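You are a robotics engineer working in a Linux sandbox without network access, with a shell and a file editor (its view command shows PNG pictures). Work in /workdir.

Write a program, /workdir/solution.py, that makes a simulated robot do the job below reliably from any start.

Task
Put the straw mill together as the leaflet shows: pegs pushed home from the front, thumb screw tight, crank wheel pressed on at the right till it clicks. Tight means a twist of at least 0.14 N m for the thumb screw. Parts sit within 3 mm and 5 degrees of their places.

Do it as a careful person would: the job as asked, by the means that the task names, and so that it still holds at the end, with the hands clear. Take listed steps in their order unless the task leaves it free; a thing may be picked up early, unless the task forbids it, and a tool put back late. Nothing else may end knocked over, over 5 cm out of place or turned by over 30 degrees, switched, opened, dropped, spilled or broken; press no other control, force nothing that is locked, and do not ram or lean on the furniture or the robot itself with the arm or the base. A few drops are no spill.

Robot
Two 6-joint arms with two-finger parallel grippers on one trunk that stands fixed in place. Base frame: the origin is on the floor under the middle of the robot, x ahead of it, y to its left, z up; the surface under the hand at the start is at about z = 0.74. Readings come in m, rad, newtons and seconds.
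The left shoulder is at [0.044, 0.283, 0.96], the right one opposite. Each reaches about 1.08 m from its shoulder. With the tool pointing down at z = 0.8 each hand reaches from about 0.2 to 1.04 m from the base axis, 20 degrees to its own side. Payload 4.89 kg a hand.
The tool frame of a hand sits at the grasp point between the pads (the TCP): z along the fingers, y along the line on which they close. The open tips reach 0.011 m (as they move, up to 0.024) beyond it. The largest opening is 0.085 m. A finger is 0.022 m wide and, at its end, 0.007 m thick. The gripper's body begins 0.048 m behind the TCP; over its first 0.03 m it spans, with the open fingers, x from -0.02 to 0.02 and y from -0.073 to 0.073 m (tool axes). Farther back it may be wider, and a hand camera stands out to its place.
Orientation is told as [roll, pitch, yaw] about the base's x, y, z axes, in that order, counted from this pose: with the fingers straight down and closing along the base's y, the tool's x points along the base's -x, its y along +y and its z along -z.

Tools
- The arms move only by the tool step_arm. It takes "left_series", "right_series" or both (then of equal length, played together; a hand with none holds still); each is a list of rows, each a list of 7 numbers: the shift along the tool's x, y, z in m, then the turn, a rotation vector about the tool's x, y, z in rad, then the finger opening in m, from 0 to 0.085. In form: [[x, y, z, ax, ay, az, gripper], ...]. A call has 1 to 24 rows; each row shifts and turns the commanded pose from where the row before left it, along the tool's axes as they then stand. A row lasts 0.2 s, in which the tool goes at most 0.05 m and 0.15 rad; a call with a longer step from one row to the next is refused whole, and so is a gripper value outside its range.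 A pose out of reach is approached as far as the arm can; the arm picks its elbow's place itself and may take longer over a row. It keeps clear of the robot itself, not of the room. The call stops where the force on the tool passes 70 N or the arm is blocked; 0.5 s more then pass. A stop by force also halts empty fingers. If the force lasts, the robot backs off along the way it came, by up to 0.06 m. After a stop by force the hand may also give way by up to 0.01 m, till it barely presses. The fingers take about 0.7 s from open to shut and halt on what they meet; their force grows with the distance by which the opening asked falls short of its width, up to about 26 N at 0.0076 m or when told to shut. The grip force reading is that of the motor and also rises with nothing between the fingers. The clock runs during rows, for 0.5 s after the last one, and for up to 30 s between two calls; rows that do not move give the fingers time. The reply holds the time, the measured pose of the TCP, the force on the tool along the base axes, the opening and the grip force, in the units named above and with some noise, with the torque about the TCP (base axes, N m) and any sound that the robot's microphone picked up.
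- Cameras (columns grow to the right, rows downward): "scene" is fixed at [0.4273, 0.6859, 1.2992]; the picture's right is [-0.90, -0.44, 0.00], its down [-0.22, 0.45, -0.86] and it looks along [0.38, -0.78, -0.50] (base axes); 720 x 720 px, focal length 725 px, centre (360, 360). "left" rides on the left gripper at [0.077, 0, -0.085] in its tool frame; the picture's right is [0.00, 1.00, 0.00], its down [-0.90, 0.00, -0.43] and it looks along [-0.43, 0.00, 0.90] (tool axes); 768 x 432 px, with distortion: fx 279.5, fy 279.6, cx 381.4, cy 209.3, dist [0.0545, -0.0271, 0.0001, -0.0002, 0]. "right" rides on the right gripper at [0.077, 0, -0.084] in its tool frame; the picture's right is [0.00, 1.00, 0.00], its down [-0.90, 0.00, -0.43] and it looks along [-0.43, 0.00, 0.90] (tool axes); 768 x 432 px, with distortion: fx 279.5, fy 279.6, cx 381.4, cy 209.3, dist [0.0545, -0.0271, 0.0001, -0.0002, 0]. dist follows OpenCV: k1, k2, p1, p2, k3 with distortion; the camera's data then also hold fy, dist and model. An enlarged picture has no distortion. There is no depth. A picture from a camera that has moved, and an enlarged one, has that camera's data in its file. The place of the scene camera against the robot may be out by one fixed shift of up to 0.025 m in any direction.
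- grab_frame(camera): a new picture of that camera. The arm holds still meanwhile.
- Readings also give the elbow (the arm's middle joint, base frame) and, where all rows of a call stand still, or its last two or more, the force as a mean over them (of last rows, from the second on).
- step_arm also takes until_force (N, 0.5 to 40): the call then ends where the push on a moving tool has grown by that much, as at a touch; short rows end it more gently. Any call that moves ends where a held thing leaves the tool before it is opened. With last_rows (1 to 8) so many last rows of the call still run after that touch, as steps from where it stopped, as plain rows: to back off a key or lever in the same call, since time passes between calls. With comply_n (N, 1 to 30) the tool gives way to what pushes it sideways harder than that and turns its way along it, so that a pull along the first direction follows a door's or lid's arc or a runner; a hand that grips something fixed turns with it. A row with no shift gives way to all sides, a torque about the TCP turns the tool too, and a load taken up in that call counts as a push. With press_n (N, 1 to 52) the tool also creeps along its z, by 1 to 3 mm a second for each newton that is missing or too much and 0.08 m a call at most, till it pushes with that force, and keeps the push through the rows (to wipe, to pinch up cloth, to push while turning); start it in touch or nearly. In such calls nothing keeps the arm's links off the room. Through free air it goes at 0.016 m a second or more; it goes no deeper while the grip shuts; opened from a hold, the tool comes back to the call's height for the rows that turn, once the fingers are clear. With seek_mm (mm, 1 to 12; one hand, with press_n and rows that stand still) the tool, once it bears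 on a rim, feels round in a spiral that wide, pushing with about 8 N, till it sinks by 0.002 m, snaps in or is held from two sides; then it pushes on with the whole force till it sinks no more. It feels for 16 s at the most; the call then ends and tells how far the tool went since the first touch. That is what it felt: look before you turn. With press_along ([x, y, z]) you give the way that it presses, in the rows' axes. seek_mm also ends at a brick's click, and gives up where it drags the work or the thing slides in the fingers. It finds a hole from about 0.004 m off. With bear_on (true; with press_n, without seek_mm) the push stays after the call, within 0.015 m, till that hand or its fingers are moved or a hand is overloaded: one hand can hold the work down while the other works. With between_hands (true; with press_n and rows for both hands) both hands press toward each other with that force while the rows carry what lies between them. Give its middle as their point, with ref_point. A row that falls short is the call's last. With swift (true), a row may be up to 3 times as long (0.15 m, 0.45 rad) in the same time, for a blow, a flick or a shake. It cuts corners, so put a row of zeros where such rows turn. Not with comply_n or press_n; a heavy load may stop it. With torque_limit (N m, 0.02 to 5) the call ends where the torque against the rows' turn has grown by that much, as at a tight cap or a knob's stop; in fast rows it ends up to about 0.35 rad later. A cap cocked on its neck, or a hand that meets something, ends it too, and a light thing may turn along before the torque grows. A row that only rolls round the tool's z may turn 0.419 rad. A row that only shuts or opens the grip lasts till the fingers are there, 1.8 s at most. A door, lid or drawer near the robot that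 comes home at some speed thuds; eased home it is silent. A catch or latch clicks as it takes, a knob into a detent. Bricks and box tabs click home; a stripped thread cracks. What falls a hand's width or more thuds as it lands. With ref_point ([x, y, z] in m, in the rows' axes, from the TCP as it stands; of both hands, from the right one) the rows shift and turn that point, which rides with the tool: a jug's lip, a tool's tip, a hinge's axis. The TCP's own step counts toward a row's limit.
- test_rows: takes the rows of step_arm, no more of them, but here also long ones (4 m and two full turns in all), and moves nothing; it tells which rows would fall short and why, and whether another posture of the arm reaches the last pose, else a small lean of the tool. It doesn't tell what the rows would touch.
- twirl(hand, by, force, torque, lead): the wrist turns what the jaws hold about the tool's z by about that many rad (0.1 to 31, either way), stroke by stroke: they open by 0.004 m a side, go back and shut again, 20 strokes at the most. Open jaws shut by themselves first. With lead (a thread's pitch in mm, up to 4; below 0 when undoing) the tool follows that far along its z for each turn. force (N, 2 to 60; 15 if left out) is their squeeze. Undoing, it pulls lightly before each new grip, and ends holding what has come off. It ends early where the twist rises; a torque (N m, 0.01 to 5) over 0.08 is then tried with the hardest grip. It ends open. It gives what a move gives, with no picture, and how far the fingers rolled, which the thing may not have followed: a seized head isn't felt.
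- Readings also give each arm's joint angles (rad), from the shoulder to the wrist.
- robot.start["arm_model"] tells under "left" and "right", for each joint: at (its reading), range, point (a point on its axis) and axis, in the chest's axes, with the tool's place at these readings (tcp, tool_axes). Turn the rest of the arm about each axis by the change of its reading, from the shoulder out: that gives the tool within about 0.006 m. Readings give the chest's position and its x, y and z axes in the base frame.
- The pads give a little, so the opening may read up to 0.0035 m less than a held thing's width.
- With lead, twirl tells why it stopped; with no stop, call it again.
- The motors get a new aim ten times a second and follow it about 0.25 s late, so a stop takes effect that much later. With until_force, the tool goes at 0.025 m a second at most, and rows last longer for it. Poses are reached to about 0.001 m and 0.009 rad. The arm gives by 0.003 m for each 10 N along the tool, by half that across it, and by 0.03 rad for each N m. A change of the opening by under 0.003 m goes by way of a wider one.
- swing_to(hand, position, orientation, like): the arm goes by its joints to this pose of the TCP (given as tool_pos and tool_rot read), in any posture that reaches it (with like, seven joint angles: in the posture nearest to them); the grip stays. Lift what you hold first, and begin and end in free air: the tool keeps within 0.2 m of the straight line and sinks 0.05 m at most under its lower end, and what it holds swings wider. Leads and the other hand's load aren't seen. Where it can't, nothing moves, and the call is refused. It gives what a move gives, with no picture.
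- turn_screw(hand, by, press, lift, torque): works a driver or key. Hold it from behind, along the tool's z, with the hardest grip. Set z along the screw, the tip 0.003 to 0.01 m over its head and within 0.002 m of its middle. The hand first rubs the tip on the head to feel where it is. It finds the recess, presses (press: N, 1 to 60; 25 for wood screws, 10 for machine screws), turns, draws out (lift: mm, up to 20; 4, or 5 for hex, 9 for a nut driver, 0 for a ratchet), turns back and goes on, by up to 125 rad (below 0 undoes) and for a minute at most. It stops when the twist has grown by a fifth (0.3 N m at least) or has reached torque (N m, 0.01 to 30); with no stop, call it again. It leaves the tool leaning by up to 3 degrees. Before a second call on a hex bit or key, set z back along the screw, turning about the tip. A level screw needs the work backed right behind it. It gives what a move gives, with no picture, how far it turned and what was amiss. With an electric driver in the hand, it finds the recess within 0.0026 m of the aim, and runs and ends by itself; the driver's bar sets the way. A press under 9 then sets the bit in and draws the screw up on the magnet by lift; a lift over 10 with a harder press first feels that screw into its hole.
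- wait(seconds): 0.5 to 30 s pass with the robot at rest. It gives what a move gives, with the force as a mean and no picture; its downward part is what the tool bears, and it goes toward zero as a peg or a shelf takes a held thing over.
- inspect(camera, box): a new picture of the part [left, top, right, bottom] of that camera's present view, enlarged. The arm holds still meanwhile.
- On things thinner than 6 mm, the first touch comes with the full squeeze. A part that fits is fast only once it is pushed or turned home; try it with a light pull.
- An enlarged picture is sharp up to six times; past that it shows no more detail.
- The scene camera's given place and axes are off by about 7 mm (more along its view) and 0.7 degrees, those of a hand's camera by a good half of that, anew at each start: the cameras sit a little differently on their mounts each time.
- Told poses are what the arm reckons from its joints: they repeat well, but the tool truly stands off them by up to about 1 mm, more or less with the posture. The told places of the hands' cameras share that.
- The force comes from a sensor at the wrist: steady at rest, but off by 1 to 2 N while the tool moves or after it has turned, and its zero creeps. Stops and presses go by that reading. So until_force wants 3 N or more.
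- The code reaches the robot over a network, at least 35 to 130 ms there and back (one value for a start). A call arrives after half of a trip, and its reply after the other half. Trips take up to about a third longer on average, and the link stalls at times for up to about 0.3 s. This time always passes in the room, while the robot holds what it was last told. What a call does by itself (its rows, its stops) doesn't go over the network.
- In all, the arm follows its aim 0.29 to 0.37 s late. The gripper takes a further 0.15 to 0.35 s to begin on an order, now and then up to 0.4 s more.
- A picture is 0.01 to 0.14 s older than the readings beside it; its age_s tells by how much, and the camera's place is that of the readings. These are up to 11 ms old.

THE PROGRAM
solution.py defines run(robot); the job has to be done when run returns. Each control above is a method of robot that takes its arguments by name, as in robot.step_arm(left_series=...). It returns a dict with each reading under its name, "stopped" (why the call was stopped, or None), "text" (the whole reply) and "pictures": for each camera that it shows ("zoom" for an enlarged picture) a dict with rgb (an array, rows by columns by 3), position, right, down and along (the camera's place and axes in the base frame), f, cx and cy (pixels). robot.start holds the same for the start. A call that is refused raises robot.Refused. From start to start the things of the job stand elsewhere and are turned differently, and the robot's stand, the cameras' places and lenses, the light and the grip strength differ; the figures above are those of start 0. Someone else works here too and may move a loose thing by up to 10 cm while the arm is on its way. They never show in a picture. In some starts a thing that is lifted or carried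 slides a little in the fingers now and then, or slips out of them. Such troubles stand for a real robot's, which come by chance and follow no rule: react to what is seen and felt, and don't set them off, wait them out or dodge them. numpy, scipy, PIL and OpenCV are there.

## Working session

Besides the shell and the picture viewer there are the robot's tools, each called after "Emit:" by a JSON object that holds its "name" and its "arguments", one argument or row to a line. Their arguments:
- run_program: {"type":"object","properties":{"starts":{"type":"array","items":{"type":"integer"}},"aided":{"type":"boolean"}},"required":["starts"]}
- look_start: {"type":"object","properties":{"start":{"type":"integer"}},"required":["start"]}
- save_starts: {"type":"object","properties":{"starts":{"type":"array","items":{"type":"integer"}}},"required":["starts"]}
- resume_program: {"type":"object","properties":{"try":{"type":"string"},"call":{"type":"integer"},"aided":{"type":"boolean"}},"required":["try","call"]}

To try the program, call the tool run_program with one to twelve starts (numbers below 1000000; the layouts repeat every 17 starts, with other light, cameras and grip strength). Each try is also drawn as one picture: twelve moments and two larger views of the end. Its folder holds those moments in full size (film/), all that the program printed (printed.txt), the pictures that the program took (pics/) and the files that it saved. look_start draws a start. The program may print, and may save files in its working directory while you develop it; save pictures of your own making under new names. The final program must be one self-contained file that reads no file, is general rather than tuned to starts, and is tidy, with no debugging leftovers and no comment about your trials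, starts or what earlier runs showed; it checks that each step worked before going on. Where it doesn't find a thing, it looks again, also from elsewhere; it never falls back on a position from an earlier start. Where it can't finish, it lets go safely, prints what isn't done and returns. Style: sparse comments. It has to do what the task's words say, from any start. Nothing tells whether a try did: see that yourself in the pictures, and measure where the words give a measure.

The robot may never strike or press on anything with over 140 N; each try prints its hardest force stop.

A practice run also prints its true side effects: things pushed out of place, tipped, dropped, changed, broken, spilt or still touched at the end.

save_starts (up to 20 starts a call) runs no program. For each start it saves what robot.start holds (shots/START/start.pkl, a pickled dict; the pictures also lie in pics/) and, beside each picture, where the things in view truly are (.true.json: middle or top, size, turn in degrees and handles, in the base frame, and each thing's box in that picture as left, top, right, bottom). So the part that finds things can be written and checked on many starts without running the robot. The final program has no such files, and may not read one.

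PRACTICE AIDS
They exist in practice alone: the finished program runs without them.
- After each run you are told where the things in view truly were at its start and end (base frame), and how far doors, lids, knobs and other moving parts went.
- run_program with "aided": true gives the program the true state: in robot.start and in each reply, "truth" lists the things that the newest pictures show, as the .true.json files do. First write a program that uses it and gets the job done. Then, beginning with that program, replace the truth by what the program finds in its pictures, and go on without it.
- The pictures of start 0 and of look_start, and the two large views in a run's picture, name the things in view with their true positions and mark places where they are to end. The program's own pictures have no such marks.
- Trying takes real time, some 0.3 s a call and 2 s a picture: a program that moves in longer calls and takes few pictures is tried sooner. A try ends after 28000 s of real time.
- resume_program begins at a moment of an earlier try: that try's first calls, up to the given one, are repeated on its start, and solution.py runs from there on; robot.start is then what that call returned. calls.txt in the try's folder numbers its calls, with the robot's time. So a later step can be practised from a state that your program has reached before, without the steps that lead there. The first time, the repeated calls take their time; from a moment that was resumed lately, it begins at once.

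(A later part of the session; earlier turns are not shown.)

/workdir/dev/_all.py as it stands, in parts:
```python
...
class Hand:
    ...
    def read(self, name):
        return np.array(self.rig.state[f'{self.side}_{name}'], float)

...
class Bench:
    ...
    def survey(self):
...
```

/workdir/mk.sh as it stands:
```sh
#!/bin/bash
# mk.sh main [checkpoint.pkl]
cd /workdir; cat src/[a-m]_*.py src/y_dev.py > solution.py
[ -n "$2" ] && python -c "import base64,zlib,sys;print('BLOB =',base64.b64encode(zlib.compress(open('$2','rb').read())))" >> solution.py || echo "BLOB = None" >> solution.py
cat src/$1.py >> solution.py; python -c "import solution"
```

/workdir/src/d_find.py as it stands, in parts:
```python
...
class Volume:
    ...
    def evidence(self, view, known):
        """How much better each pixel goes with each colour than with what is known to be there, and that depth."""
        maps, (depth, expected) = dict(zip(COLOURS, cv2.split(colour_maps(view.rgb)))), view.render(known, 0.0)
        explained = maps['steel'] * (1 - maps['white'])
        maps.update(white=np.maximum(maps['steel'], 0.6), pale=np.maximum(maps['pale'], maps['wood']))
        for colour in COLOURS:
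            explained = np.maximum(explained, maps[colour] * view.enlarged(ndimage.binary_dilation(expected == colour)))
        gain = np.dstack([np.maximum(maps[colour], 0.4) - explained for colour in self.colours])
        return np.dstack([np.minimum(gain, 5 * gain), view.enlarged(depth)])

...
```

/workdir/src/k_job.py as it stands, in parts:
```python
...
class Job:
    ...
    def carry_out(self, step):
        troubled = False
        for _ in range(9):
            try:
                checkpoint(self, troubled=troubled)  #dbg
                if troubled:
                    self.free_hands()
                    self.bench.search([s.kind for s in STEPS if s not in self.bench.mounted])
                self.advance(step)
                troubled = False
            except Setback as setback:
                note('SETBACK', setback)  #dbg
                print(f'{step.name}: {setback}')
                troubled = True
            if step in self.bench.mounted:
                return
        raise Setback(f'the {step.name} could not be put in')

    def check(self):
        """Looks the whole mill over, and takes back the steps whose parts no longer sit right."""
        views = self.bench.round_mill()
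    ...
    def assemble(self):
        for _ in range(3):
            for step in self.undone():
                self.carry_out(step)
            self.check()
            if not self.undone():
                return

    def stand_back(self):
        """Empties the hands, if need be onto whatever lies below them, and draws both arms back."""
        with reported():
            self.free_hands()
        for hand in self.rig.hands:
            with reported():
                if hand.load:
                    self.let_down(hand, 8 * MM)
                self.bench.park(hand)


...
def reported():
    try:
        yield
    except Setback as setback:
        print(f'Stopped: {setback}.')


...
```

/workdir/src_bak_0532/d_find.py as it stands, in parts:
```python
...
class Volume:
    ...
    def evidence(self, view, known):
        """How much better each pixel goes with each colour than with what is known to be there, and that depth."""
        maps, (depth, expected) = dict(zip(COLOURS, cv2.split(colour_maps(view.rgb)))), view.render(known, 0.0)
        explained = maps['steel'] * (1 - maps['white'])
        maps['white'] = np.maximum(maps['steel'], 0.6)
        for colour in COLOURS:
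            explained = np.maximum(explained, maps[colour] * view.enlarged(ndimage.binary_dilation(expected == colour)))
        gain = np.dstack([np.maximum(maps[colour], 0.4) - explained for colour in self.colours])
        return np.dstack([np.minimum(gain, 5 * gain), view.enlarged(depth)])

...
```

```bash
cd /workdir && cat src/j_fitting.py src/y_dev.py src/probe5.py src/probe9.py; cat dev/d2.py dev/d3.py dev/p4.py dev/sum.sh
```

```text
# ---------------------------------------------------------------- setting parts in

class Fitting:
    """A hand at work on the seat of one part."""

    def __init__(self, bench, hand, step, place):
        self.bench, self.hand, self.step, self.place = bench, hand, step, place
        self.mill = bench.mill.T
        self.goal = pose(step.way * place.short) @ inv(self.mill) @ place.T
        self.way = self.mill[:3, :3] @ step.way
        self.mouth = apply(self.mill, self.goal[:3, 3] + Z * step.entry)

    def tool(self, shift):
        return self.mill @ pose(shift) @ self.goal @ self.hand.grip

    def outside(self, distance):
        return self.tool(-distance * self.step.way)

    @property
    def to_go(self):
        return (self.outside(0) - self.hand.T)[:3, 3] @ self.way

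    def look(self):
        self.mill = self.bench.sight(self.hand, self.mouth)
        if not self.place.admits(self.hand, self.bench.obstacles(self.hand)):
            raise Setback(f'the {self.step.name} has shifted too far in the fingers')

    def bring(self):
        self.bench.travel(self.hand, self.tool(self.step.standoff))
        self.look()
        if not self.hand.line(self.tool(self.step.entry), 5 * MM, until_force=12):
            raise Setback(f'something is in the way of the {self.step.name}')

    def take_hold(self, part, leg):
        """Grips a part that is already some way in."""
        hand = self.hand
        hand.grip = leg.grip
        hand.set_opening(leg.width + self.place.margin)
        self.bench.travel(hand, self.tool(self.step.standoff))
        hand.line(self.tool(self.step.entry), 0.006)
        views = self.bench.glance(hand, part)
        self.bench.examine(views, part)
        self.mill = self.bench.rig.eye(hand) @ inv(views[0].T) @ self.bench.mill.T
        out = self.step.errors(inv(self.bench.mill.T) @ part.T)[0]
        if not hand.line(self.outside(out), 4 * MM, until_force=6):
            raise Setback(f'the fingers met something on the way to the {self.step.name}')
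        self.bench.seize(part, leg)
        hand.grip = inv(self.mill @ pose(-out * self.step.way) @ self.goal) @ hand.T

    def outs(self):
        """How far each corner of the held part stands out of its seat."""
        corners = self.hand.load.shape.corners
        return (apply(self.mill @ self.goal, corners) - apply(self.hand.T @ inv(self.hand.grip), corners)) @ self.way

    def enter(self, attempt):
        """Goes over the rim in a small spiral, so that an edge that catches comes free."""
        u, v, way = np.roll(self.step.way, 1), np.roll(self.step.way, 2), self.step.way
        if self.outs().min() < self.step.depth:
            self.hand.shift((self.outs().min() - self.step.depth - 3 * MM) * self.way, 5 * MM)
            self.hand.line(self.tool(self.step.entry), 5 * MM)
            self.look()
        self.hand.line(self.outside(self.step.depth + 1.5 * MM), 2 * MM)
        note('  aim', (self.outside(self.step.depth) - self.hand.T)[:3, 3] @ self.mill[:3, :3] * 1000)  #dbg
        k, first, widest = np.linspace(0, 1, 24), 0.2 * attempt, 1.2 + 0.15 * attempt
        radii, angles = np.interp(k, (0.15, 0.6, 0.85, 1), (first, widest, widest, 0)) * MM, 19 * k + 2.4 * attempt
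        outs = self.step.depth - np.interp(k, (0, 0.15, 1), (-0.5, 1.5, 4)) * MM
        shifts = [r * (np.cos(a) * u + np.sin(a) * v) - out * way for r, a, out in zip(radii, angles, outs)]
        return self.hand.play([self.tool(shift) for shift in shifts], until_force=14)

    def is_home(self):
        if self.step.kind == 'wheel':
            return self.bench.rig.clicked
        return self.to_go < self.place.short + 1.5 * MM

    def insert(self):
        for attempt in range(6):
            self.look()
            if self.outs().max() < self.step.depth - 2 * MM or self.enter(attempt):
                note('  entered', (self.step.depth - self.to_go) * 1000, self.hand.force)  #dbg
                force = 6 + attempt * (4 if self.step.kind == 'wheel' else 2)
                end = self.place.short or min(self.to_go, 0) - 3 * MM
                self.hand.line(self.outside(end), 2.5 * MM, until_force=force)
            note('  in', (self.outside(0) - self.hand.T)[:3, 3] @ self.mill[:3, :3] * 1000, self.hand.force, bool(self.bench.rig.state['stopped']), self.bench.rig.heard)  #dbg
            if self.is_home():
                return
            self.hand.shift(-5 * MM * self.way, 5 * MM)
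        raise Setback(f'the {self.step.name} does not go in')

    def release(self):
        part, self.hand.load = self.hand.load, None
        self.bench.loose.append(part.loosen(self.bench.mill.T @ self.goal, 0, 0))
        if self.step.kind == 'screw':
            winder = Winder(self.hand, self.bench.obstacles(self.hand, part))
            try:
                winder.tighten()
            finally:
                part.loosen(pose(-winder.sunk * Z) @ part.T, 0, 0)
                winder.let_go(0.0)
        else:
            self.hand.set_opening(self.hand.width + self.place.margin + MM)

    def withdraw(self):
        entry, standoff = self.tool(self.step.entry), self.tool(self.step.standoff)
        if within(self.hand.aim, self.outside(self.to_go), 0.015, 0.6) and self.to_go < self.step.depth + 0.01:
            self.hand.play(straight(self.hand.aim, entry, 0.01) + straight(entry, standoff, 0.01))


class Winder:
    """Turns the thumb screw down about its own axis, in strokes as long as the arm allows."""
    PITCH, TIGHT, PRESS = 1.25 * MM, 0.14, 1.2 * MM

    def __init__(self, hand, obstacles):
        self.hand, self.start, self.shut, self.open = hand, hand.aim, hand.opening, hand.width + 9 * MM
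        self.axis = pose((hand.T @ inv(hand.grip))[:3, 3])
        self.angle = self.sunk = 0.0

        def free(angle):
            q, lowest = hand.ik(self.tool(angle, 0)), self.tool(angle, 8 * MM)
            return (q[2] > 0.25 and abs(q[5]) < 2.8 and abs(q[5] - hand.q[5] - angle * hand.mirror[1]) < 1
                    and obstacles.gap(gripper(self.open), lowest) > 0 and obstacles.link_gap(hand, q) > 0.01)

        self.first, self.last = (s * 0.1 * len(list(itertools.takewhile(free, s * np.arange(0.1, 6, 0.1)))) for s in (-1, 1))
        note('  strokes', self.first, self.last)  #dbg

    def tool(self, angle, sunk):
        return self.axis @ pose(-sunk * Z, rot(-angle * Z)) @ inv(self.axis) @ self.start

    def swing(self, to, pitch=0.0, **options):
        angles = np.r_[np.linspace(self.angle, to, int(abs(to - self.angle) / 0.13) + 2), to]
        depths = self.sunk + (angles - self.angle) * pitch / (2 * np.pi)
        press = self.PRESS if self.hand.opening == self.shut else 0.0
        poses = [self.tool(a, d + press) for a, d in zip(angles, depths)]
        free = self.hand.play(poses, **options)
        reached = np.argmin([offset(T, self.hand.aim)[1] for T in poses])
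        self.angle, self.sunk = angles[reached], depths[reached]
        return free

    def let_go(self, back_to):
        self.hand.set_opening(self.open)
        self.swing(back_to)

    def torque(self):
        return (self.hand.read('moment') + np.cross((self.hand.T - self.axis)[:3, 3], self.hand.force))[2]

    def twist(self):
        """Turns on a little from a fresh grip. Returns the torque that falls away as the fingers then open."""
        self.let_go((self.first + self.last) / 2 - 0.12)
        self.hand.set_opening(self.shut)
        self.swing(self.angle + 0.24)
        held = self.torque()
        self.hand.set_opening(self.open)
        note('  twist', held - self.torque(), self.hand.force)  #dbg
        return held - self.torque()

    def is_tight(self):
        felt = [self.twist()]
        while len(felt) < 5 and felt[-1] > 0.4 * self.TIGHT:
            felt.append(self.twist())
            if min(felt[-2:]) > 1.25 * self.TIGHT:
                return True
        return False

    def tighten(self):
        limit = 0.1
        for _ in range(50):
            free = self.swing(self.last, self.PITCH, torque_limit=limit)
            note('  stroke', self.sunk * 1000, free, self.hand.width * 1000, self.hand.force, self.hand.read('moment') * 100)  #dbg
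            if not free and self.is_tight():
                return
            if self.sunk > 0.011:
                break
            limit = limit if free else min(limit + 0.03, 0.25)
            self.let_go(self.first)
            self.hand.set_opening(self.shut)
        raise Setback('the thumb screw does not get tight')


import pickle, time
np.set_printoptions(precision=1, suppress=True, linewidth=200)
LOG, PICS, CALLS = [], [], [0]
def note(*a):
    line = f'[{CALLS[0]}] ' + ' '.join(f'{v:.2f}' if isinstance(v, float) else '(' + ' '.join(f'{u:.2f}' if isinstance(u, float) else str(u) for u in v) + ')' if isinstance(v, tuple) else str(v) for v in a)
    with open('log.txt', 'a') as f:
        f.write(line + '\n')
_call = Rig.call
def call(self, name, **kw):
    CALLS[0] += 1
    r = _call(self, name, **kw)
    if name == 'inspect':
        PICS.append((kw['camera'], r['pictures']['zoom'], {k: v for k, v in self.state.items() if k != 'pictures'}))
    with open('replies.txt', 'a') as f:
        f.write(f'[{CALLS[0]}] {name} ' + str({k: (len(v) if 'series' in k else v) for k, v in kw.items()}) + '\n' + r['text'] + '\n\n')
    return r
Rig.call = call
def show(view, bodies, others=()):
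    im = view.rgb[:, :, ::-1].clip(0, 255).astype(np.uint8).copy()
    for t in trace_all([view], bodies, others, 0.001):
        gap, bel, W = t.match(0.0004)
        for p, b in zip(view.project(W), bel):
            cv2.circle(im, tuple(int(x) for x in p * 16), 14, (255, 255, 0) if b > .3 else (255, 0, 255), -1, cv2.LINE_AA, 4)
    cv2.imwrite(f'o{CALLS[0]:03d}{"s" if im.shape[0] > 600 else "h"}.jpg', im)
SNAPS = []
def frozen(b):
    def plain(b): return (b.kind, b.T.tolist())
    rig = b.rig
    return dict(calls=CALLS[0], mounts={k: m.x.tolist() for k, m in rig.mounts.items()}, fixtures=[plain(x) for x in b.fixtures], loose=[plain(x) for x in b.loose],
                 mounted=[plain(x) for x in b.mounted.values()], steps=[STEPS.index(x) for x in b.mounted], clutter=b.clutter.astype(np.float32), spots=b.spots.astype(np.float32), arm_model=rig.state['arm_model'],
                 hands=[(h.opening, h.load and plain(h.load), None if h.grip is None else h.grip.tolist(), h.camera.tolist(), h.aim.tolist()) for h in rig.hands],
                 lenses={k: {**v, 'rgb': v['rgb'].shape} for k, v in rig.lenses.items()}, state={k: v for k, v in rig.state.items() if k != 'pictures'})
def snapshot(b, what, hand, arg):
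    SNAPS.append((what, hand and hand.side, arg, len(PICS), {**frozen(b), 'clutter': np.zeros((0, 3)), 'spots': np.zeros((0, 4))}))
def checkpoint(job, **extra):
    b = job.bench
    if b.mill is None or not hasattr(b, 'spots'): return
    pickle.dump({**frozen(b), 'extra': extra}, open(f'ck{CALLS[0]:03d}.pkl', 'wb'))
def thaw(robot, s):
    class Proxy:
        start = {**s['state'], 'pictures': {k: {**v, 'rgb': np.zeros(v['rgb'], np.uint8)} for k, v in s['lenses'].items()}}
        def __getattr__(self, k): return getattr(robot, k)
    job = Job(Proxy())
    def body(x): return Body(x[0], np.array(x[1]))
    b = job.bench
    for k, x in s['mounts'].items(): job.rig.mounts[k].x = np.array(x)
    b.fixtures, b.loose, b.mounted = ([body(x) for x in s[k]] for k in ('fixtures', 'loose', 'mounted'))
    b.mounted = dict(zip([STEPS[i] for i in s.get('steps', range(10))], b.mounted))
    b.mill, b.clutter, b.spots = b.fixtures[0], s['clutter'].astype(float), s['spots'].astype(float)
    for h, (o, load, grip, cam, aim) in zip(job.rig.hands, s['hands']):
        h.opening, h.load, h.grip, h.camera, h.aim = o, load and body(load), grip and np.array(grip), np.array(cam), np.array(aim)
    for h in job.rig.hands: h.home = resting_pose(h, job.rig.eye(None)[:3, 3], b.mill.middle)
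    job.extra = s.get('extra')
    return job
def restore(robot, blob):
    import base64, zlib
    s = pickle.loads(zlib.decompress(base64.b64decode(blob)))
    CALLS[0] = s['calls']
    return thaw(robot, s)
def tail(rig):
    return [l[:90] for l in rig.state['text'].split('\n') if not l.startswith(('left_', 'right_', 'clock', 'chest', 'left joints', 'right joints'))]

def run(robot):
    job = restore(robot, BLOB) if BLOB else Job(robot)
    try:
        if not BLOB:
            job.bench.survey()
        elif job.extra.get('troubled'):
            job.free_hands()
            job.bench.search([s.kind for s in job.undone()])
        job.assemble()
    except Setback as e:
        note('GIVEN UP', e); print(e)
    finally:
        checkpoint(job)
        pickle.dump((robot.start, PICS, SNAPS), open('survey.pkl', 'wb'))
    job.stand_back()
    note('END', [s.name for s in job.undone()], time.process_time())

def run(robot):
    job = restore(robot, BLOB) if BLOB else Job(robot)
    rng = np.random.default_rng(int(abs(robot.start['right_tool_pos'][1]) * 1e4) + SEED)
    todo = list(rng.permutation(DROPS)[:COUNT])
    pick = Job.pick
    def dropping(self, part, leg):
        ok = pick(self, part, leg)
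        step = job.undone()[0]
        if ok and step.name in todo and not isinstance(leg.target, Handover):
            todo.remove(step.name)
            hand, b = leg.hand, job.bench
            if TILT:
                hand.shift(0.05 * Z)
                for _ in range(100):
                    T = hand.aim @ turn(unit(rng.normal(size=3) * [1, 1, 0]) * rng.uniform(0.7, 1.3))
                    if b.obstacles(hand).arm_gap(hand, T) > 0.012 and route(hand, T, b.obstacles(hand)):
                        b.move(hand, T); break
            else:
                b.park(job.rig.other(hand))
                goal = Fitting(b, hand, step, leg.target).tool(step.standoff) if leg.target.seat else pose(LIFT * Z) @ leg.target.T @ hand.grip
                rows = route(hand, goal, b.obstacles(hand))
                hand.play(rows[:int(len(rows) * rng.uniform(*SHARE)) + 1])
            hand.load, job.rig.dropped_at = None, hand.T[:3, 3]
            hand.set_opening(hand.width + 0.02)
            note('DROP', part.kind, hand.T[:3, 3] * 1000)
            raise Setback('dropped for the test')
        return ok
    Job.pick = dropping
    try:
        if not BLOB:
            job.bench.survey()
        elif job.extra.get('troubled'):
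            job.free_hands()
            job.bench.search([s.kind for s in job.undone()])
        job.assemble()
    except Setback as e:
        note('GIVEN UP', e); print(e)
    finally:
        checkpoint(job)
        pickle.dump((robot.start, PICS, SNAPS), open('survey.pkl', 'wb'))
    job.stand_back()
    note('END', [s.name for s in job.undone()], time.process_time())
from lib import *
import lib
lib.note=lambda *a:None
for name,kind,held,job,wide,close,scene,tr in drops(sys.argv[1]):
    if len(sys.argv)>2 and name not in sys.argv[2]: continue
    b=job.bench; t=time.time(); miss=b.find(wide,[kind],b.registered(close)); x=b.loose[-1]
    txt=''
    if not miss:
        b.map_table(wide)
        b.loose=[p for p in b.loose if p is x or p.kind!=kind]
        try:
            part,leg=job.choose([s for s in job.undone() if s.kind==kind][0]); txt=f"{leg.hand.side} {leg.cost:.1f} {'seat' if leg.target.seat else 'hand' if isinstance(leg.target,Handover) else 'table'}"
        except Setback as e: txt='NO PLAN'
    print(name,kind,[q['tilt'] for q in tr],f'{time.time()-t:.0f}s',miss or f"err {min([norm(x.middle-q['centre']) for q in tr],default=9)*1000:.0f} @{np.degrees(np.arccos(x.T[2,2]*.99999)):.0f}",apply(inv(b.mill.T),x.middle).round(3)*1000,'rest' if b.at_rest(x) is not None else 'free',txt,flush=True)
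from lib import *
import lib
def weigh(self,views,body,score):
    views = [v for v in views if v.holds(v.project(body.middle), 20)]
    views = sorted(views, key=lambda v: norm(v.T[:3, 3] - body.middle) / v.f)[:6]
    fit(views, [body], [body.slack], self.things(), (3, 1.5, 0.6))
    yield (*support(views, body, self.things()),score,body)
Bench.weigh=weigh
for folder,ck,m,e,kind in eval(sys.argv[1]):
    job,views=recorded(folder,ck); b=job.bench
    wide,close=views(ck+1,m),b.registered(views(m+1,e))
    def rep(tag,F):
        for s,n,c,x in sorted(F,key=lambda f:-f[0])[:7]:
            print(tag,f'{s:.2f} {n} {c:.2f}',apply(inv(b.mill.T),x.middle).round(3)*1000,f'tilt {np.degrees(np.arccos(x.T[2,2])):.0f} low {(apply(x.T,x.shape.corners)[:,2].min()-TABLE)*1000:.0f}',b.clashes(x))
    rep('lying',list(b.lying(b.chart(wide),kind,STANCES[kind])))
    rep('fallen',list(b.fallen(wide+close,kind)))
    rep('seat',[f for st in STEPS if st.kind==kind for G in st.goals[:1] for f in weigh(b,wide+close,Body(kind,b.mill.T@G).loosen(b.mill.T@G,2*MM,.04),0)])
from lib import *
import lib
lib.note=lambda *a:None
for f in sys.argv[1:]:
    S=pickle.load(open(f,'rb')); job=thaw(Fake(None),S); b=job.bench; M=b.mill.T; out=[]
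    for st in job.undone():
        t=time.time(); txt=''
        try:
            for k in range(4):
                part,leg=job.choose(st); p,q=part.T@leg.grip,leg.target.T@leg.grip
                if leg.cost>3.3 or k: txt+=f" {leg.hand.side[0]}{leg.cost:.1f}{'^'*int((leg.target.short or 0)*250+.1)} {np.degrees(np.arccos(-p[2,2]*.99999)):.0f}/{np.degrees(np.arccos(-q[2,2]*.99999)):.0f} w{leg.width*1000:.0f}{'k'*bool(leg.skew)}"
                part.loosen(leg.target.T,0,0)
                if leg.target.seat: break
        except Setback: txt+=' ----'; part=[q for q in b.loose if q.kind==st.kind][0]
        if txt: out.append(f'{st.name[:2]}{txt} {time.time()-t:.0f}s')
        b.loose.remove(part); b.mounted[st]=Body(st.kind,M@(pose(-.0077*Z) if st.kind=='screw' else np.eye(4))@st.goals[0])
    print(f.split('/')[-2:],M[:2,3],'|'.join(out),flush=True)
#!/bin/bash
for d in /workdir/runs/$1_*; do echo "== $(basename $d)"; grep -E "SETBACK|GIVEN|END|search|replan|Error" $d/log.txt | cut -c1-${3:-130} | head -${2:-12}; done
```

```bash
cd /workdir && nproc && free -g && python - <<'E'
import re
p='src/d_find.py'; s=open(p).read()
s=s.replace("""        maps.update(white=np.maximum(maps['steel'], 0.6), pale=np.maximum(maps['pale'], maps['wood']))
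""","""        maps['white'] = np.maximum(maps['steel'], 0.6)
""")
open(p,'w').write(s)
E
grep -n "white" src/d_find.py; cat dev/lib.py
```

```text
2
               total        used        free      shared  buff/cache   available
Mem:               3           0           2           0           0           3
Swap:              0           0           0
4:COLOURS = ('green', 'red', 'dark', 'wood', 'pale', 'brass', 'white', 'steel')
16:    """How well each pixel goes with each of COLOURS; the green table top sets white balance and brightness."""
136:        explained = maps['steel'] * (1 - maps['white'])
137:        maps['white'] = np.maximum(maps['steel'], 0.6)
import glob,os,json,pickle,sys
_src=''.join(open(f).read() for f in sorted(glob.glob('/workdir/src/[a-m]_*.py')))
open('/workdir/dev/_all.py','w').write(_src)
exec(compile(_src,'/workdir/dev/_all.py','exec'))
np.set_printoptions(precision=2,suppress=True,linewidth=170)
def draw(view,bodies,others=(),k=1):
    im=cv2.resize(view.rgb[:,:,::-1].clip(0,255).astype(np.uint8),None,fx=k,fy=k,interpolation=cv2.INTER_CUBIC)
    for t in trace_all([view],bodies,others,0.001):
        gap,bel,W=t.match(0.0004)
        for p,b in zip(view.project(W),bel):
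            cv2.circle(im,tuple(int(x) for x in ((p+.5)*k-.5)*16),12,(255,255,0) if b>.3 else (255,0,255),-1,cv2.LINE_AA,4)
    return im
def sheet(ims,cols,name='a'):
    h=max(i.shape[0] for i in ims); w=max(i.shape[1] for i in ims)
    ims=[cv2.copyMakeBorder(i,0,h-i.shape[0],0,w-i.shape[1],cv2.BORDER_CONSTANT) for i in ims]
    while len(ims)%cols: ims.append(ims[0]*0)
    cv2.imwrite(f'/workdir/views/{name}.png',np.vstack([np.hstack(ims[i:i+cols]) for i in range(0,len(ims),cols)]))
def dims(views,body,slacks,others=(),fixed=(),blur=0.0004,round_axis=None):
    """least squares offsets of each distinct face coordinate"""
    idx={id(s):6*i for i,s in enumerate(slacks)}; n0=6*len(slacks); keys={}; rows=[]
    vals=[sorted(set(np.abs(body.shape.edges[np.abs(body.shape.edges[:,3+a])<1e-6][:,a]*1000).round(2))) for a in range(3)]
    for t in trace_all(views,[body],others,0.002):
        terms,gap,w=t.equations(blur)
        g=terms[2][1][:,:3]@body.pivot[:3,:3].T@body.T[:3,:3]
        E=body.shape.edges
        for i in range(len(gap)):
            r={}
            for s,J in terms:
                if id(s) in idx:
                    for j in range(6): r[idx[id(s)]+j]=J[i,j]
            e=E[norm(E[:,:3]-t.P[i]).argmin()]
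            if round_axis is None:
                if np.abs(e[3:6]).max()>0.9999:
                  for a in range(3):
                    key=('xyz'[a],round(abs(e[a])*1000,2))
                    if abs(e[3+a])<1e-6 and key not in fixed: r[n0+keys.setdefault(key,len(keys))]=g[i,a]*(np.sign(e[a]) or 1)
            else:
                ax=round_axis; p=t.P[i]; rad=p-(p@ax)*ax
                rim=abs(unit(g[i])@ax)>0.01
                if rim:
                    key=('a',round(e[:3]@ax*1000,1),round(norm(e[:3]-(e[:3]@ax)*ax)*1000,0))
                    if key[:2] not in fixed: r[n0+keys.setdefault(key,len(keys))]=g[i]@ax
                key=('r',round(norm((e[:3]-(e[:3]@ax)*ax) if rim else rad)*1000,1),0)
                if key[:2] not in fixed: r[n0+keys.setdefault(key,len(keys))]=g[i]@unit(rad)
            rows.append((r,gap[i],w[i]))
    N=n0+len(keys); J=np.zeros((len(rows),N))
    for i,(r,_,_) in enumerate(rows):
        for k,v in r.items(): J[i,k]=v
    gap=np.array([r[1] for r in rows]); w=np.array([r[2] for r in rows])
    prior=np.r_[np.concatenate([s.sigma for s in slacks]),np.full(len(keys),0.002)]**-2.
    H=np.diag(prior)+J.T@(J*w[:,None]); x=np.linalg.solve(H,J.T@(gap*w)-prior*np.r_[np.concatenate([s.x for s in slacks]),np.zeros(len(keys))])
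    sd=np.sqrt(np.diag(np.linalg.inv(H)))
    print(body.kind,'; '.join(f'{k[0]}{k[1]}{"/%d"%k[2] if len(k)>2 else ""}->{k[1]+x[n0+keys[k]]*1000:.2f}({sd[n0+keys[k]]*1000:.2f})' for k in sorted(keys) if sd[n0+keys[k]]<0.0005))
NAMES={'long pale roller':'pale roller','short dark roller':'dark roller','brass saddle':'saddle','beech bridge':'bridge','locking peg':'peg','straw guide':'guide','thumb screw':'screw','crank wheel':'wheel','screw block':'block'}
def truth(s):
    T={}
    for c in ['scene','left','right']:
        for t in json.load(open(f'/workdir/shots/{s%17}/pics/000_{c}.true.json'))['things']: T[(t['name'],tuple(t['centre']))]=t
    out=[]
    for t in T.values():
        if t['name'] in NAMES:
            k=NAMES[t['name']]; R=rot(Z*np.radians(t['yaw']+(180 if 'roller' in k else 0)))
            out.append(Body(k,pose(np.array(t['centre'])-R@SHAPES[k].middle,R)))
    return out
def true_mill(s):
    T=pickle.load(open('/workdir/dev/mills.pkl','rb'))[s%17]
    if s%17==15: return pose([.84,-.08,.74],rot(-Z*np.pi/2))
    if s%17==9: return pose([.73,.19,.74])
    return pose([min((.84,.89),key=lambda v:abs(v-T[0,3])),min((-.03,-.08,-.13),key=lambda v:abs(v-T[1,3])),.74],rot(-Z*np.pi/2))
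import time
class Fake:
    class Refused(Exception): pass
    def __init__(s,start): s.start=start
def fake_rig(s): return Rig(Fake(pickle.load(open(f'/workdir/shots/{s}/start.pkl','rb'))))
def note(*a): print(*a)
def load_survey(folder,n=20):
    start,log=pickle.load(open(f'/workdir/runs/{folder}/survey.pkl','rb'))[:2]
    s=int(folder.split('start')[1]); rig=Rig(Fake(start)); views=[]; scene=[]
    for side,p,st in log[:n]:
        rig.state=st
        (scene if side=='scene' else views).append(View(p,rig.mounts[side],[b for h in rig.hands for b in h.bodies()]))
    b=Bench(rig); M=true_mill(s); b.mill=Body('mill',M).loosen(M,(.02,.02,.001),(0,0,.2)); b.fixtures=[b.mill]; b.calibrate(views); b.find_leaflet(views[:10])
    return s,b,views,scene
_dev=open('/workdir/src/y_dev.py').read()
exec(_dev[_dev.index('def thaw'):_dev.index('def restore')])
def snapshot(*a): pass
def checkpoint(*a,**k): pass
SHOWN=[]
def show(v,bodies,others=()): SHOWN.append(draw(v,bodies,others))
def cases(folder,what=None):
    """yields (call, what, job, hand, arg, views): rig.photo replays the recorded pictures"""
    start,pics,snaps=pickle.load(open(f'/workdir/runs/{folder}/survey.pkl','rb'))
    for j,(w,side,arg,i,s) in enumerate(snaps):
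        if what and w!=what: continue
        job=thaw(Fake(None),s); rig=job.rig; views=[]
        for cam,p,st in pics[i:i+3]:
            if st['clock']>s['state']['clock']+1.5 and views and not np.allclose(st[f'{side}_tool_pos'],s['state'][f'{side}_tool_pos'],atol=4e-4): break
            rig.state=st; views.append(View(p,rig.mounts[cam],[b for h in rig.hands for b in h.bodies()]))
        queue=list(views); rig.photo=lambda *a,queue=queue: queue.pop(0)
        yield s['calls'],w,job,side and rig.hands[side=='left'],arg,views
def drops(pattern='022_*'):
    for d in sorted(glob.glob(f'/workdir/runs/{pattern}/drops.pkl')):
        D=pickle.load(open(d,'rb'))
        if not D: continue
        pics=pickle.load(open(d.replace('drops','survey'),'rb'))[1]
        for j,(kind,held,n,m,e,s) in enumerate(D):
            job=thaw(Fake(None),s); rig=job.rig; views=[]
            for cam,p,st in pics[n:e]:
                rig.state=st; views.append(View(p,rig.mounts[cam],[b for h in rig.hands for b in h.bodies()]))
            tr={}
            for cam,p,st in pics[n:e]:
                for t in st['truth'] if isinstance(st['truth'],list) else st['truth']['things']: tr[t['name'],tuple(np.round(t['centre'],2))]=t
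            known=[b.middle for b in job.bench.things() if b.kind==kind]
            tr=[t for t in tr.values() if NAMES.get(t['name'])==kind and all(norm(np.array(t['centre'])-k)>.008 for k in known)]
            yield d.split('/')[-2][9:]+'abc'[j],kind,np.array(held),job,views[:m-n],views[m-n:-1],views[-1],tr
import re
def recorded(folder,ck):
    """the job at a checkpoint, and a function that gives the views of the calls a..b"""
    S=pickle.load(open(f'/workdir/runs/{folder}/ck{ck:03d}.pkl','rb')); job=thaw(Fake(None),S); rig=job.rig
    pics=pickle.load(open(f'/workdir/runs/{folder}/survey.pkl','rb'))[1]
    calls=[int(m) for m in re.findall(r'^\[(\d+)\] inspect',open(f'/workdir/runs/{folder}/replies.txt').read(),re.M)]
    def views(a,b):
        out=[]
        for n,(cam,p,st) in zip(calls,pics):
            if a<=n<=b:
                rig.state=st; out.append(View(p,rig.mounts[cam],[x for h in rig.hands for x in h.bodies()]))
        return out
    return job,views
```

```bash
cd /workdir && diff src_bak_0532/d_find.py src/d_find.py; cd dev && export OMP_NUM_THREADS=1; (timeout 560 python p4.py cks/{1,4,6,8}.pkl > o1.txt 2>&1 &) ; timeout 560 python p4.py cks/{9,9w,11,16}.pkl > o2.txt 2>&1; sleep 5; cat o1.txt o2.txt
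```

```text
['cks', '1.pkl'] [ 0.84 -0.08] sa l3.7 30/30 w12 1s|ba l7.5 0/0 w54 r4.3 0/0 w54 11s|fr l10.0 26/26 w58k r0.6 12/12 w54 2s|cr r3.9 40/52 w56 2s
['cks', '4.pkl'] [ 0.89 -0.08] pa l4.5^ 9/19 w40 5s|ba l10.7 0/0 w54 r7.5^^ 15/15 w54 20s|cr r3.9 40/52 w56 2s
['cks', '6.pkl'] [ 0.89 -0.13] pa r3.5 19/7 w40 7s|br r5.3 40/40 w32 0s|ba r5.8^ 11/11 w54 2s|cr r3.8 40/52 w56 2s
['cks', '9.pkl'] [0.73 0.19] cr r7.4 30/60 w56 l1.7 20/20 w56 12s
['cks', '9w.pkl'] [0.73 0.19] cr r7.3 30/60 w56 l1.7 20/20 w56 11s
['cks', '11.pkl'] [ 0.89 -0.03] sa l12.0 31/31 w16k l4.7 30/30 w12 4s|ba r11.5^^ 19/19 w54 9s|cr r4.0 40/50 w56 2s
['cks', '16.pkl'] [ 0.89 -0.03] sa r3.7 30/30 w12 1s|br r4.8 20/20 w32 0s|ba l14.7 0/0 w54 r11.5^^ 19/19 w54 20s|cr r4.0 40/50 w56 2s
```

```bash
cd /workdir/dev && export OMP_NUM_THREADS=1; cp d2a.txt d2a_old.txt; cp d2b.txt d2b_old.txt; (python d2.py '022_start3*' > d2a.txt 2>&1 &) ; python d2.py '022_start4*' > d2b.txt 2>&1; sleep 5; cat d2a.txt d2b.txt
```

```text
34a saddle [164] 33s err 1 @163 [-229.  134.   21.] free left 8.0 hand
35a dark roller [90] 30s err 2 @0 [-114.   58.   20.] rest left 0.4 seat
35b saddle [0] 22s err 1 @1 [-1. -0. 70.] free right 1.3 seat
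35c bridge [40] 29s err 1 @140 [  0.   3. 157.] free right 6.0 hand
37a peg [90] 29s err 1 @90 [  59. -116.   42.] free left 6.4 table
37b peg [90, 90] 28s err 1 @90 [ 120. -115.   10.] rest right 3.5 seat
37c screw [180] 31s err 1 @180 [  60. -209.   23.] rest right 4.7 hand
38a saddle [180] 30s err 1 @180 [ -16. -124.   13.] rest right 7.3 hand
39a saddle [72] 25s err 2 @72 [-155. -130.    9.] rest right 4.5 hand
39b bridge [40] 25s err 2 @40 [  3.  -3. 158.] free NO PLAN
39c peg [13] 34s err 2 @14 [-50. -89.  18.] free right 0.7 seat
40a guide [0] 39s err 1 @0 [-65. 176.  11.] rest NO PLAN
40b guide [180, 0] 26s err 1 @180 [  -7. -203.   11.] rest right 5.1 hand
41a dark roller [90] 25s err 1 @7 [ 0. -0. 92.] free right 0.2 seat
41b saddle [72] 28s err 1 @72 [-121. -199.   10.] rest right 4.5 hand
41c bridge [0] 26s err 1 @0 [  4.  -6. 161.] free right 0.5 seat
42a guide [0] 28s err 1427 @178 [ 474. -135.   20.] free right 4.7 hand
42b wheel [16] 33s err 1 @16 [ 111. -100.   27.] free right 4.5 seat
44a dark roller [90] 30s err 2 @20 [-0.  1. 91.] free right 0.2 seat
44b saddle [72] 26s err 1 @72 [ -94. -161.   10.] rest right 4.5 hand
44c bridge [180] 25s err 1 @180 [136. 106.  10.] rest right 6.4 hand
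46a saddle [180] 23s ['saddle'] [-337.  164.   11.] rest 
46b bridge [180] 34s err 1 @180 [146. 158.   9.] rest right 6.4 hand
46c peg [90] 27s err 1 @91 [-58. -89.  16.] free left 0.8 seat
```

```bash
cd /workdir/dev && grep -E "42a|46a" d2b_old.txt; export OMP_NUM_THREADS=1; sed 's/^lib.note=.*//' d2.py > d2v.py; python d2v.py '022_start42' 42a 2>&1 | tail -5; python d3.py "[('025_start48',397,414,433,'guide')]"
```

```text
42a guide [0] 24s err 1427 @178 [ 474. -135.   20.] free right 4.7 hand
46a saddle [180] 24s err 972 @64 [525. -48.  36.] free right 3.9 seat
found guide 0.9234980241278665 [ 754.61 -505.16  759.81] True 178.44652313741804
plan front guide right 4.721435070037842 HANDOVER  [0.   6.74 1.72] 54.0 0.0
42a guide [0] 27s err 1427 @178 [ 474. -135.   20.] free right 4.7 hand
lying 0.71 396 0.70 [477.  53.  11.] tilt 178 low -0 False
lying 0.70 262 0.78 [ 483. -125.  -17.] tilt 178 low -29 False
lying 0.57 424 0.79 [477. -41.   3.] tilt 177 low -9 False
lying 0.53 262 0.70 [ 515. -129.    4.] tilt 178 low -8 False
lying 0.47 440 0.72 [514. -38.   7.] tilt 179 low -4 False
lying 0.33 477 0.75 [446. -61.  26.] tilt 91 low -4 False
lying 0.17 268 0.74 [461. -78.  28.] tilt 90 low -2 False
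fallen 0.97 754 0.70 [ 0. 56. 65.] tilt 1 low 54 False
fallen 0.69 458 0.40 [482. -37.   4.] tilt 167 low -14 False
fallen 0.67 482 0.44 [480. -37.   3.] tilt 174 low -12 False
fallen 0.56 488 0.40 [485. -37.   5.] tilt 166 low -14 False
fallen 0.55 593 0.31 [591. -35.   1.] tilt 13 low -18 False
fallen 0.55 669 0.41 [516. -35.   0.] tilt 12 low -19 False
fallen 0.54 653 0.41 [483. -35.   1.] tilt 17 low -21 False
seat 0.97 753 0.00 [ 0. 56. 65.] tilt 1 low 54 False
seat 0.20 1743 0.00 [ -0. -56.  63.] tilt 6 low 49 False
```

```bash
cd /workdir && python - <<'E'
p='src/k_job.py'; s=open(p).read()
s=s.replace("""        troubled = False
        for _ in range(9):
""","""        troubled, setbacks = False, collections.Counter()
        for _ in range(14):
""")
s=s.replace("""                troubled = True
            if step in self.bench.mounted:
                return
""","""                troubled = True
                setbacks[str(setback)] += 1
            if step in self.bench.mounted:
                return
            if max(setbacks.values(), default=0) > 4:
                break
""")
s=s.replace("""    except Setback as setback:
        print(f'Stopped: {setback}.')
""","""    except Exception as error:
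        print(f'Stopped: {error!r}')
""")
s=s.replace("""    try:
        with reported():
            job.bench.survey()
            job.assemble()
    finally:
        job.stand_back()
""","""    with reported():
        job.bench.survey()
        job.assemble()
    job.stand_back()
""")
open(p,'w').write(s)
E
./mk.sh probe5; df -h /workdir | tail -1; du -sh runs
```

```text
/dev/vda        252G   17G   65G  21% /
16G	runs
```

Emit:
{"name": "run_program", "arguments": {
  "starts": [116,117,118,119,120,121,122,123]
}}

```text
start 116: the program ran to its end; ended at 900 s after 398 calls; force stops 0; side effects: none; picture: runs/026_start116/film.png
truly, at the start (base frame, m): long pale roller middle [0.78, 0.25, 0.765], turned 73.0 degrees; short dark roller middle [0.858, 0.229, 0.765], turned 64.0 degrees; brass saddle middle [0.683, 0.086, 0.753], turned 1.0 degrees; beech bridge middle [0.681, -0.426, 0.749], turned -162.0 degrees; locking peg middle [0.828, -0.18, 0.749], turned -120.0 degrees; straw guide middle [0.658, 0.203, 0.75], turned 162.0 degrees; locking peg middle [0.825, -0.25, 0.749], turned -108.0 degrees; straw guide middle [0.683, 0.386, 0.75], turned -22.0 degrees; thumb screw middle [0.72, -0.213, 0.766], turned -155.0 degrees; crank wheel middle [0.833, -0.35, 0.76], turned -113.0 degrees; screw block middle [0.72, -0.213, 0.752], turned -65.0 degrees
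truly, at the end (base frame, m): long pale roller middle [0.839, -0.038, 0.792], turned 0.0 degrees; short dark roller middle [0.841, -0.029, 0.832], turned 0.0 degrees; brass saddle middle [0.84, -0.03, 0.85], turned -90.0 degrees; beech bridge middle [0.84, -0.03, 0.878], turned 90.0 degrees; locking peg middle [0.83, -0.085, 0.878], turned -90.0 degrees; straw guide middle [0.896, -0.03, 0.804], turned 90.0 degrees; locking peg middle [0.83, 0.025, 0.878], turned -90.0 degrees; straw guide middle [0.784, -0.03, 0.804], turned 90.0 degrees; thumb screw middle [0.84, -0.03, 0.886], turned 114.0 degrees; crank wheel middle [0.839, -0.118, 0.792], turned -180.0 degrees; beaded caul middle [0.71, -0.605, 0.747], turned -90.0 degrees; screw block middle [0.72, -0.213, 0.752], turned -65.0 degrees

start 117: the program ran to its end; ended at 915 s after 402 calls; force stops 0; side effects: none; picture: runs/026_start117/film.png
truly, at the start (base frame, m): long pale roller middle [0.919, 0.135, 0.765], turned 94.0 degrees; short dark roller middle [0.999, 0.142, 0.765], turned 84.0 degrees; brass saddle middle [0.736, -0.016, 0.753], turned -103.0 degrees; beech bridge middle [1.003, -0.408, 0.749], turned -28.0 degrees; locking peg middle [0.905, -0.221, 0.749], turned -76.0 degrees; straw guide middle [0.913, 0.269, 0.75], turned 170.0 degrees; locking peg middle [0.707, -0.207, 0.749], turned -62.0 degrees; straw guide middle [0.702, 0.13, 0.75], turned 87.0 degrees; thumb screw middle [0.791, -0.39, 0.762], turned 23.0 degrees; crank wheel middle [0.671, -0.35, 0.76], turned -86.0 degrees; screw block middle [0.819, -0.395, 0.752], turned -105.0 degrees
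truly, at the end (base frame, m): long pale roller middle [0.84, -0.088, 0.792], turned -180.0 degrees; short dark roller middle [0.839, -0.079, 0.832], turned 0.0 degrees; brass saddle middle [0.84, -0.079, 0.85], turned 90.0 degrees; beech bridge middle [0.84, -0.08, 0.878], turned 90.0 degrees; locking peg middle [0.83, -0.136, 0.878], turned -90.0 degrees; straw guide middle [0.784, -0.08, 0.804], turned -90.0 degrees; locking peg middle [0.83, -0.026, 0.878], turned -90.0 degrees; straw guide middle [0.896, -0.08, 0.804], turned -90.0 degrees; thumb screw middle [0.84, -0.08, 0.886], turned -75.0 degrees; crank wheel middle [0.84, -0.168, 0.792], turned 175.0 degrees

start 118: the program ran to its end; ended at 1003 s after 429 calls; force stops 0; side effects: none; picture: runs/026_start118/film.png
truly, at the start (base frame, m): long pale roller middle [0.836, 0.153, 0.765], turned 123.0 degrees; short dark roller middle [0.902, 0.198, 0.765], turned 114.0 degrees; brass saddle middle [0.72, 0.287, 0.753], turned 83.0 degrees; beech bridge middle [0.96, -0.264, 0.749], turned 98.0 degrees; locking peg middle [0.714, -0.094, 0.749], turned 65.0 degrees; straw guide middle [1.004, 0.335, 0.75], turned 108.0 degrees; locking peg middle [0.763, -0.177, 0.749], turned -97.0 degrees; straw guide middle [0.87, 0.327, 0.75], turned 82.0 degrees; thumb screw middle [0.863, -0.356, 0.766], turned -172.0 degrees; crank wheel middle [0.778, -0.358, 0.76], turned 101.0 degrees; screw block middle [0.863, -0.356, 0.752], turned -82.0 degrees
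truly, at the end (base frame, m): long pale roller middle [0.89, -0.038, 0.792], turned 0.0 degrees; short dark roller middle [0.89, -0.029, 0.832], turned 0.0 degrees; brass saddle middle [0.89, -0.03, 0.85], turned 90.0 degrees; beech bridge middle [0.89, -0.03, 0.878], turned 90.0 degrees; locking peg middle [0.88, -0.085, 0.878], turned -91.0 degrees; straw guide middle [0.834, -0.03, 0.804], turned 90.0 degrees; locking peg middle [0.88, 0.025, 0.878], turned -91.0 degrees; straw guide middle [0.946, -0.03, 0.804], turned -90.0 degrees; thumb screw middle [0.89, -0.03, 0.886], turned 93.0 degrees; crank wheel middle [0.89, -0.118, 0.792], turned 178.0 degrees

start 119: the program ran to its end; ended at 1047 s after 465 calls; force stops 0; side effects: none; picture: runs/026_start119/film.png
truly, at the start (base frame, m): long pale roller middle [0.915, 0.178, 0.765], turned 81.0 degrees; short dark roller middle [0.995, 0.167, 0.765], turned 71.0 degrees; brass saddle middle [0.795, 0.348, 0.753], turned 6.0 degrees; beech bridge middle [0.97, -0.178, 0.749], turned -105.0 degrees; locking peg middle [0.748, -0.169, 0.749], turned -120.0 degrees; straw guide middle [0.673, 0.018, 0.75], turned 63.0 degrees; locking peg middle [0.748, -0.262, 0.749], turned -79.0 degrees; straw guide middle [0.708, 0.216, 0.75], turned 54.0 degrees; thumb screw middle [0.854, -0.309, 0.762], turned 88.0 degrees; crank wheel middle [0.745, -0.356, 0.76], turned 71.0 degrees
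truly, at the end (base frame, m): long pale roller middle [0.84, -0.038, 0.792], turned 0.0 degrees; short dark roller middle [0.841, -0.029, 0.832], turned 0.0 degrees; brass saddle middle [0.84, -0.03, 0.85], turned -90.0 degrees; beech bridge middle [0.84, -0.031, 0.878], turned -90.0 degrees; locking peg middle [0.83, -0.086, 0.878], turned -90.0 degrees; straw guide middle [0.896, -0.03, 0.804], turned -90.0 degrees; locking peg middle [0.83, 0.024, 0.878], turned -90.0 degrees; straw guide middle [0.784, -0.031, 0.804], turned 90.0 degrees; thumb screw middle [0.84, -0.031, 0.886], turned -12.0 degrees; crank wheel middle [0.84, -0.118, 0.792], turned 180.0 degrees; beaded caul middle [0.71, -0.605, 0.747], turned -90.0 degrees

start 120: the program ran to its end; ended at 959 s after 415 calls; force stops 0; side effects: none; picture: runs/026_start120/film.png
truly, at the start (base frame, m): long pale roller middle [0.803, 0.136, 0.765], turned 100.0 degrees; short dark roller middle [0.882, 0.152, 0.765], turned 91.0 degrees; brass saddle middle [0.97, 0.299, 0.753], turned -54.0 degrees; beech bridge middle [0.976, -0.217, 0.749], turned 49.0 degrees; locking peg middle [0.738, -0.249, 0.749], turned -104.0 degrees; straw guide middle [0.801, 0.291, 0.75], turned -139.0 degrees; locking peg middle [0.788, -0.321, 0.749], turned -111.0 degrees; straw guide middle [0.989, -0.018, 0.75], turned 81.0 degrees; thumb screw middle [0.811, -0.401, 0.762], turned -63.0 degrees; crank wheel middle [0.705, -0.423, 0.76], turned -34.0 degrees; screw block middle [0.808, -0.432, 0.752], turned -115.0 degrees; beaded caul middle [0.71, -0.655, 0.747], turned -90.0 degrees; beaded caul middle [0.802, -0.655, 0.747], turned -90.0 degrees
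truly, at the end (base frame, m): long pale roller middle [0.84, -0.088, 0.792], turned 180.0 degrees; short dark roller middle [0.839, -0.079, 0.832], turned 0.0 degrees; brass saddle middle [0.84, -0.08, 0.85], turned -90.0 degrees; beech bridge middle [0.84, -0.08, 0.878], turned 90.0 degrees; locking peg middle [0.83, -0.135, 0.878], turned -90.0 degrees; straw guide middle [0.896, -0.081, 0.804], turned 90.0 degrees; locking peg middle [0.83, -0.025, 0.878], turned -90.0 degrees; straw guide middle [0.784, -0.08, 0.804], turned 90.0 degrees; thumb screw middle [0.84, -0.08, 0.886], turned -155.0 degrees; crank wheel middle [0.84, -0.168, 0.792], turned 1.0 degrees

start 121: the program ran to its end; ended at 1052 s after 457 calls; force stops 0; side effects: none; picture: runs/026_start121/film.png
truly, at the start (base frame, m): long pale roller middle [0.824, 0.19, 0.765], turned 78.0 degrees; short dark roller middle [0.904, 0.175, 0.765], turned 68.0 degrees; brass saddle middle [0.69, 0.048, 0.753], turned 2.0 degrees; beech bridge middle [0.681, -0.484, 0.749], turned 179.0 degrees; locking peg middle [0.879, -0.239, 0.749], turned 84.0 degrees; straw guide middle [0.713, 0.222, 0.75], turned -73.0 degrees; locking peg middle [0.697, -0.301, 0.749], turned -63.0 degrees; straw guide middle [0.854, 0.34, 0.75], turned -15.0 degrees; thumb screw middle [0.804, -0.36, 0.766], turned -150.0 degrees; crank wheel middle [0.718, -0.41, 0.76], turned -75.0 degrees; screw block middle [0.804, -0.36, 0.752], turned -60.0 degrees; beaded caul middle [0.71, -0.655, 0.747], turned -90.0 degrees
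truly, at the end (base frame, m): long pale roller middle [0.84, -0.088, 0.792], turned 0.0 degrees; short dark roller middle [0.841, -0.079, 0.832], turned 0.0 degrees; brass saddle middle [0.84, -0.08, 0.85], turned -90.0 degrees; beech bridge middle [0.84, -0.08, 0.878], turned 90.0 degrees; locking peg middle [0.83, -0.135, 0.878], turned -90.0 degrees; straw guide middle [0.896, -0.08, 0.804], turned -90.0 degrees; locking peg middle [0.83, -0.025, 0.878], turned -90.0 degrees; straw guide middle [0.784, -0.08, 0.804], turned 90.0 degrees; thumb screw middle [0.84, -0.08, 0.886], turned 87.0 degrees; crank wheel middle [0.84, -0.168, 0.792], turned 179.0 degrees
thumb screw: the screw slipped out of the fingers

start 122: the program ran to its end; ended at 920 s after 409 calls; force stops 0; side effects: none; picture: runs/026_start122/film.png
truly, at the start (base frame, m): long pale roller middle [0.885, 0.122, 0.765], turned 110.0 degrees; short dark roller middle [0.96, 0.151, 0.765], turned 100.0 degrees; brass saddle middle [0.765, -0.047, 0.753], turned 60.0 degrees; beech bridge middle [1.086, -0.463, 0.749], turned 138.0 degrees; locking peg middle [0.78, -0.281, 0.749], turned 100.0 degrees; straw guide middle [0.723, 0.09, 0.75], turned 179.0 degrees; locking peg middle [0.966, -0.372, 0.749], turned -87.0 degrees; straw guide middle [0.954, 0.288, 0.75], turned 41.0 degrees; thumb screw middle [0.92, -0.301, 0.762], turned 100.0 degrees; crank wheel middle [0.797, -0.421, 0.76], turned -93.0 degrees
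truly, at the end (base frame, m): long pale roller middle [0.89, -0.138, 0.792], turned -180.0 degrees; short dark roller middle [0.889, -0.129, 0.831], turned 180.0 degrees; brass saddle middle [0.89, -0.13, 0.85], turned -90.0 degrees; beech bridge middle [0.89, -0.131, 0.878], turned -90.0 degrees; locking peg middle [0.88, -0.185, 0.878], turned -90.0 degrees; straw guide middle [0.946, -0.13, 0.804], turned 90.0 degrees; locking peg middle [0.88, -0.076, 0.878], turned -90.0 degrees; straw guide middle [0.834, -0.13, 0.804], turned 90.0 degrees; thumb screw middle [0.89, -0.131, 0.886], turned 32.0 degrees; crank wheel middle [0.89, -0.218, 0.792], turned -180.0 degrees

start 123: the program ran to its end; ended at 1115 s after 467 calls; force stops 0; side effects: none; picture: runs/026_start123/film.png
truly, at the start (base frame, m): long pale roller middle [0.935, 0.153, 0.765], turned 62.0 degrees; short dark roller middle [1.006, 0.117, 0.765], turned 52.0 degrees; brass saddle middle [0.798, 0.093, 0.753], turned -36.0 degrees; beech bridge middle [0.721, -0.126, 0.749], turned 123.0 degrees; locking peg middle [0.772, -0.238, 0.749], turned -75.0 degrees; straw guide middle [0.773, 0.236, 0.75], turned 25.0 degrees; locking peg middle [0.945, -0.223, 0.749], turned -88.0 degrees; straw guide middle [0.878, 0.329, 0.75], turned -2.0 degrees; thumb screw middle [0.883, -0.425, 0.766], turned -165.0 degrees; crank wheel middle [0.791, -0.463, 0.76], turned -41.0 degrees; screw block middle [0.883, -0.425, 0.752], turned -75.0 degrees; beaded caul middle [0.76, -0.655, 0.747], turned -90.0 degrees
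truly, at the end (base frame, m): long pale roller middle [0.89, -0.088, 0.792], turned 180.0 degrees; short dark roller middle [0.889, -0.079, 0.832], turned 0.0 degrees; brass saddle middle [0.89, -0.08, 0.85], turned 90.0 degrees; beech bridge middle [0.89, -0.08, 0.878], turned -90.0 degrees; locking peg middle [0.88, -0.025, 0.878], turned -90.0 degrees; straw guide middle [0.834, -0.081, 0.804], turned -90.0 degrees; locking peg middle [0.88, -0.135, 0.878], turned -90.0 degrees; straw guide middle [0.946, -0.08, 0.804], turned -90.0 degrees; thumb screw middle [0.89, -0.08, 0.886], turned 102.0 degrees; crank wheel middle [0.89, -0.168, 0.792], turned 0.0 degrees
saddle: the saddle slipped out of the fingers
```

```bash
cd /workdir && dev/sum.sh 026; for d in runs/026_*; do echo $d $(grep -E "twist" $d/log.txt | tail -2 | awk '{print $3}') $(grep -E "  in " $d/log.txt | tail -1 | cut -c1-150); done; cat runs/026_start121/printed.txt | head -20
```

```text
== 026_start116
[364] replan right peg right 0.58 0.00
[398] END [] 97.78
== 026_start117
[354] replan left peg right 0.58 0.00
[369] replan right peg right 0.58 0.00
[402] END [] 102.69
== 026_start118
[395] replan right peg right 0.58 0.00
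[429] END [] 117.69
== 026_start119
[417] replan left peg right 0.58 0.00
[432] replan right peg right 0.58 0.00
[465] END [] 102.77
== 026_start120
[367] replan right peg right 0.58 0.00
[382] replan right peg right 0.58 0.00
[415] END [] 107.07
== 026_start121
[207] SETBACK the screw slipped out of the fingers
[243] search 0 []
[457] END [] 121.52
== 026_start122
[375] replan left peg right 0.58 0.00
[409] END [] 99.71
== 026_start123
[102] SETBACK the saddle slipped out of the fingers
[138] search 0 []
[433] replan left peg right 0.83 0.00
[467] END [] 153.44
runs/026_start116 0.24 0.38 [375] in [0.7 0.1 0.4] [-0.3 -0.6 0.6] True snap
runs/026_start117 0.25 0.30 [379] in [-0.4 0.6 0.8] [-1.6 -0.8 0.1] True snap
runs/026_start118 0.24 0.55 [406] in [ 0.3 -0. 0.1] [-0.6 -0.4 0.2] True snap
runs/026_start119 0.29 0.26 [442] in [-0.2 0.4 0.6] [-0.6 0.8 0.2] True snap
runs/026_start120 0.26 0.26 [392] in [ 0.1 -0.2 1.1] [-1. 0.1 0. ] True snap
runs/026_start121 0.34 0.33 [433] in [ 1.1 -0.1 -0.3] [ 0.3 -1.2 -1. ] True snap
runs/026_start122 0.42 0.45 [386] in [-0.6 0.3 0.8] [-0.3 0.4 0.1] True snap
runs/026_start123 0.50 0.61 [444] in [ 0.3 0.6 -0. ] [-1. 0.1 -1. ] True thudsnap
thumb screw: the screw slipped out of the fingers
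```

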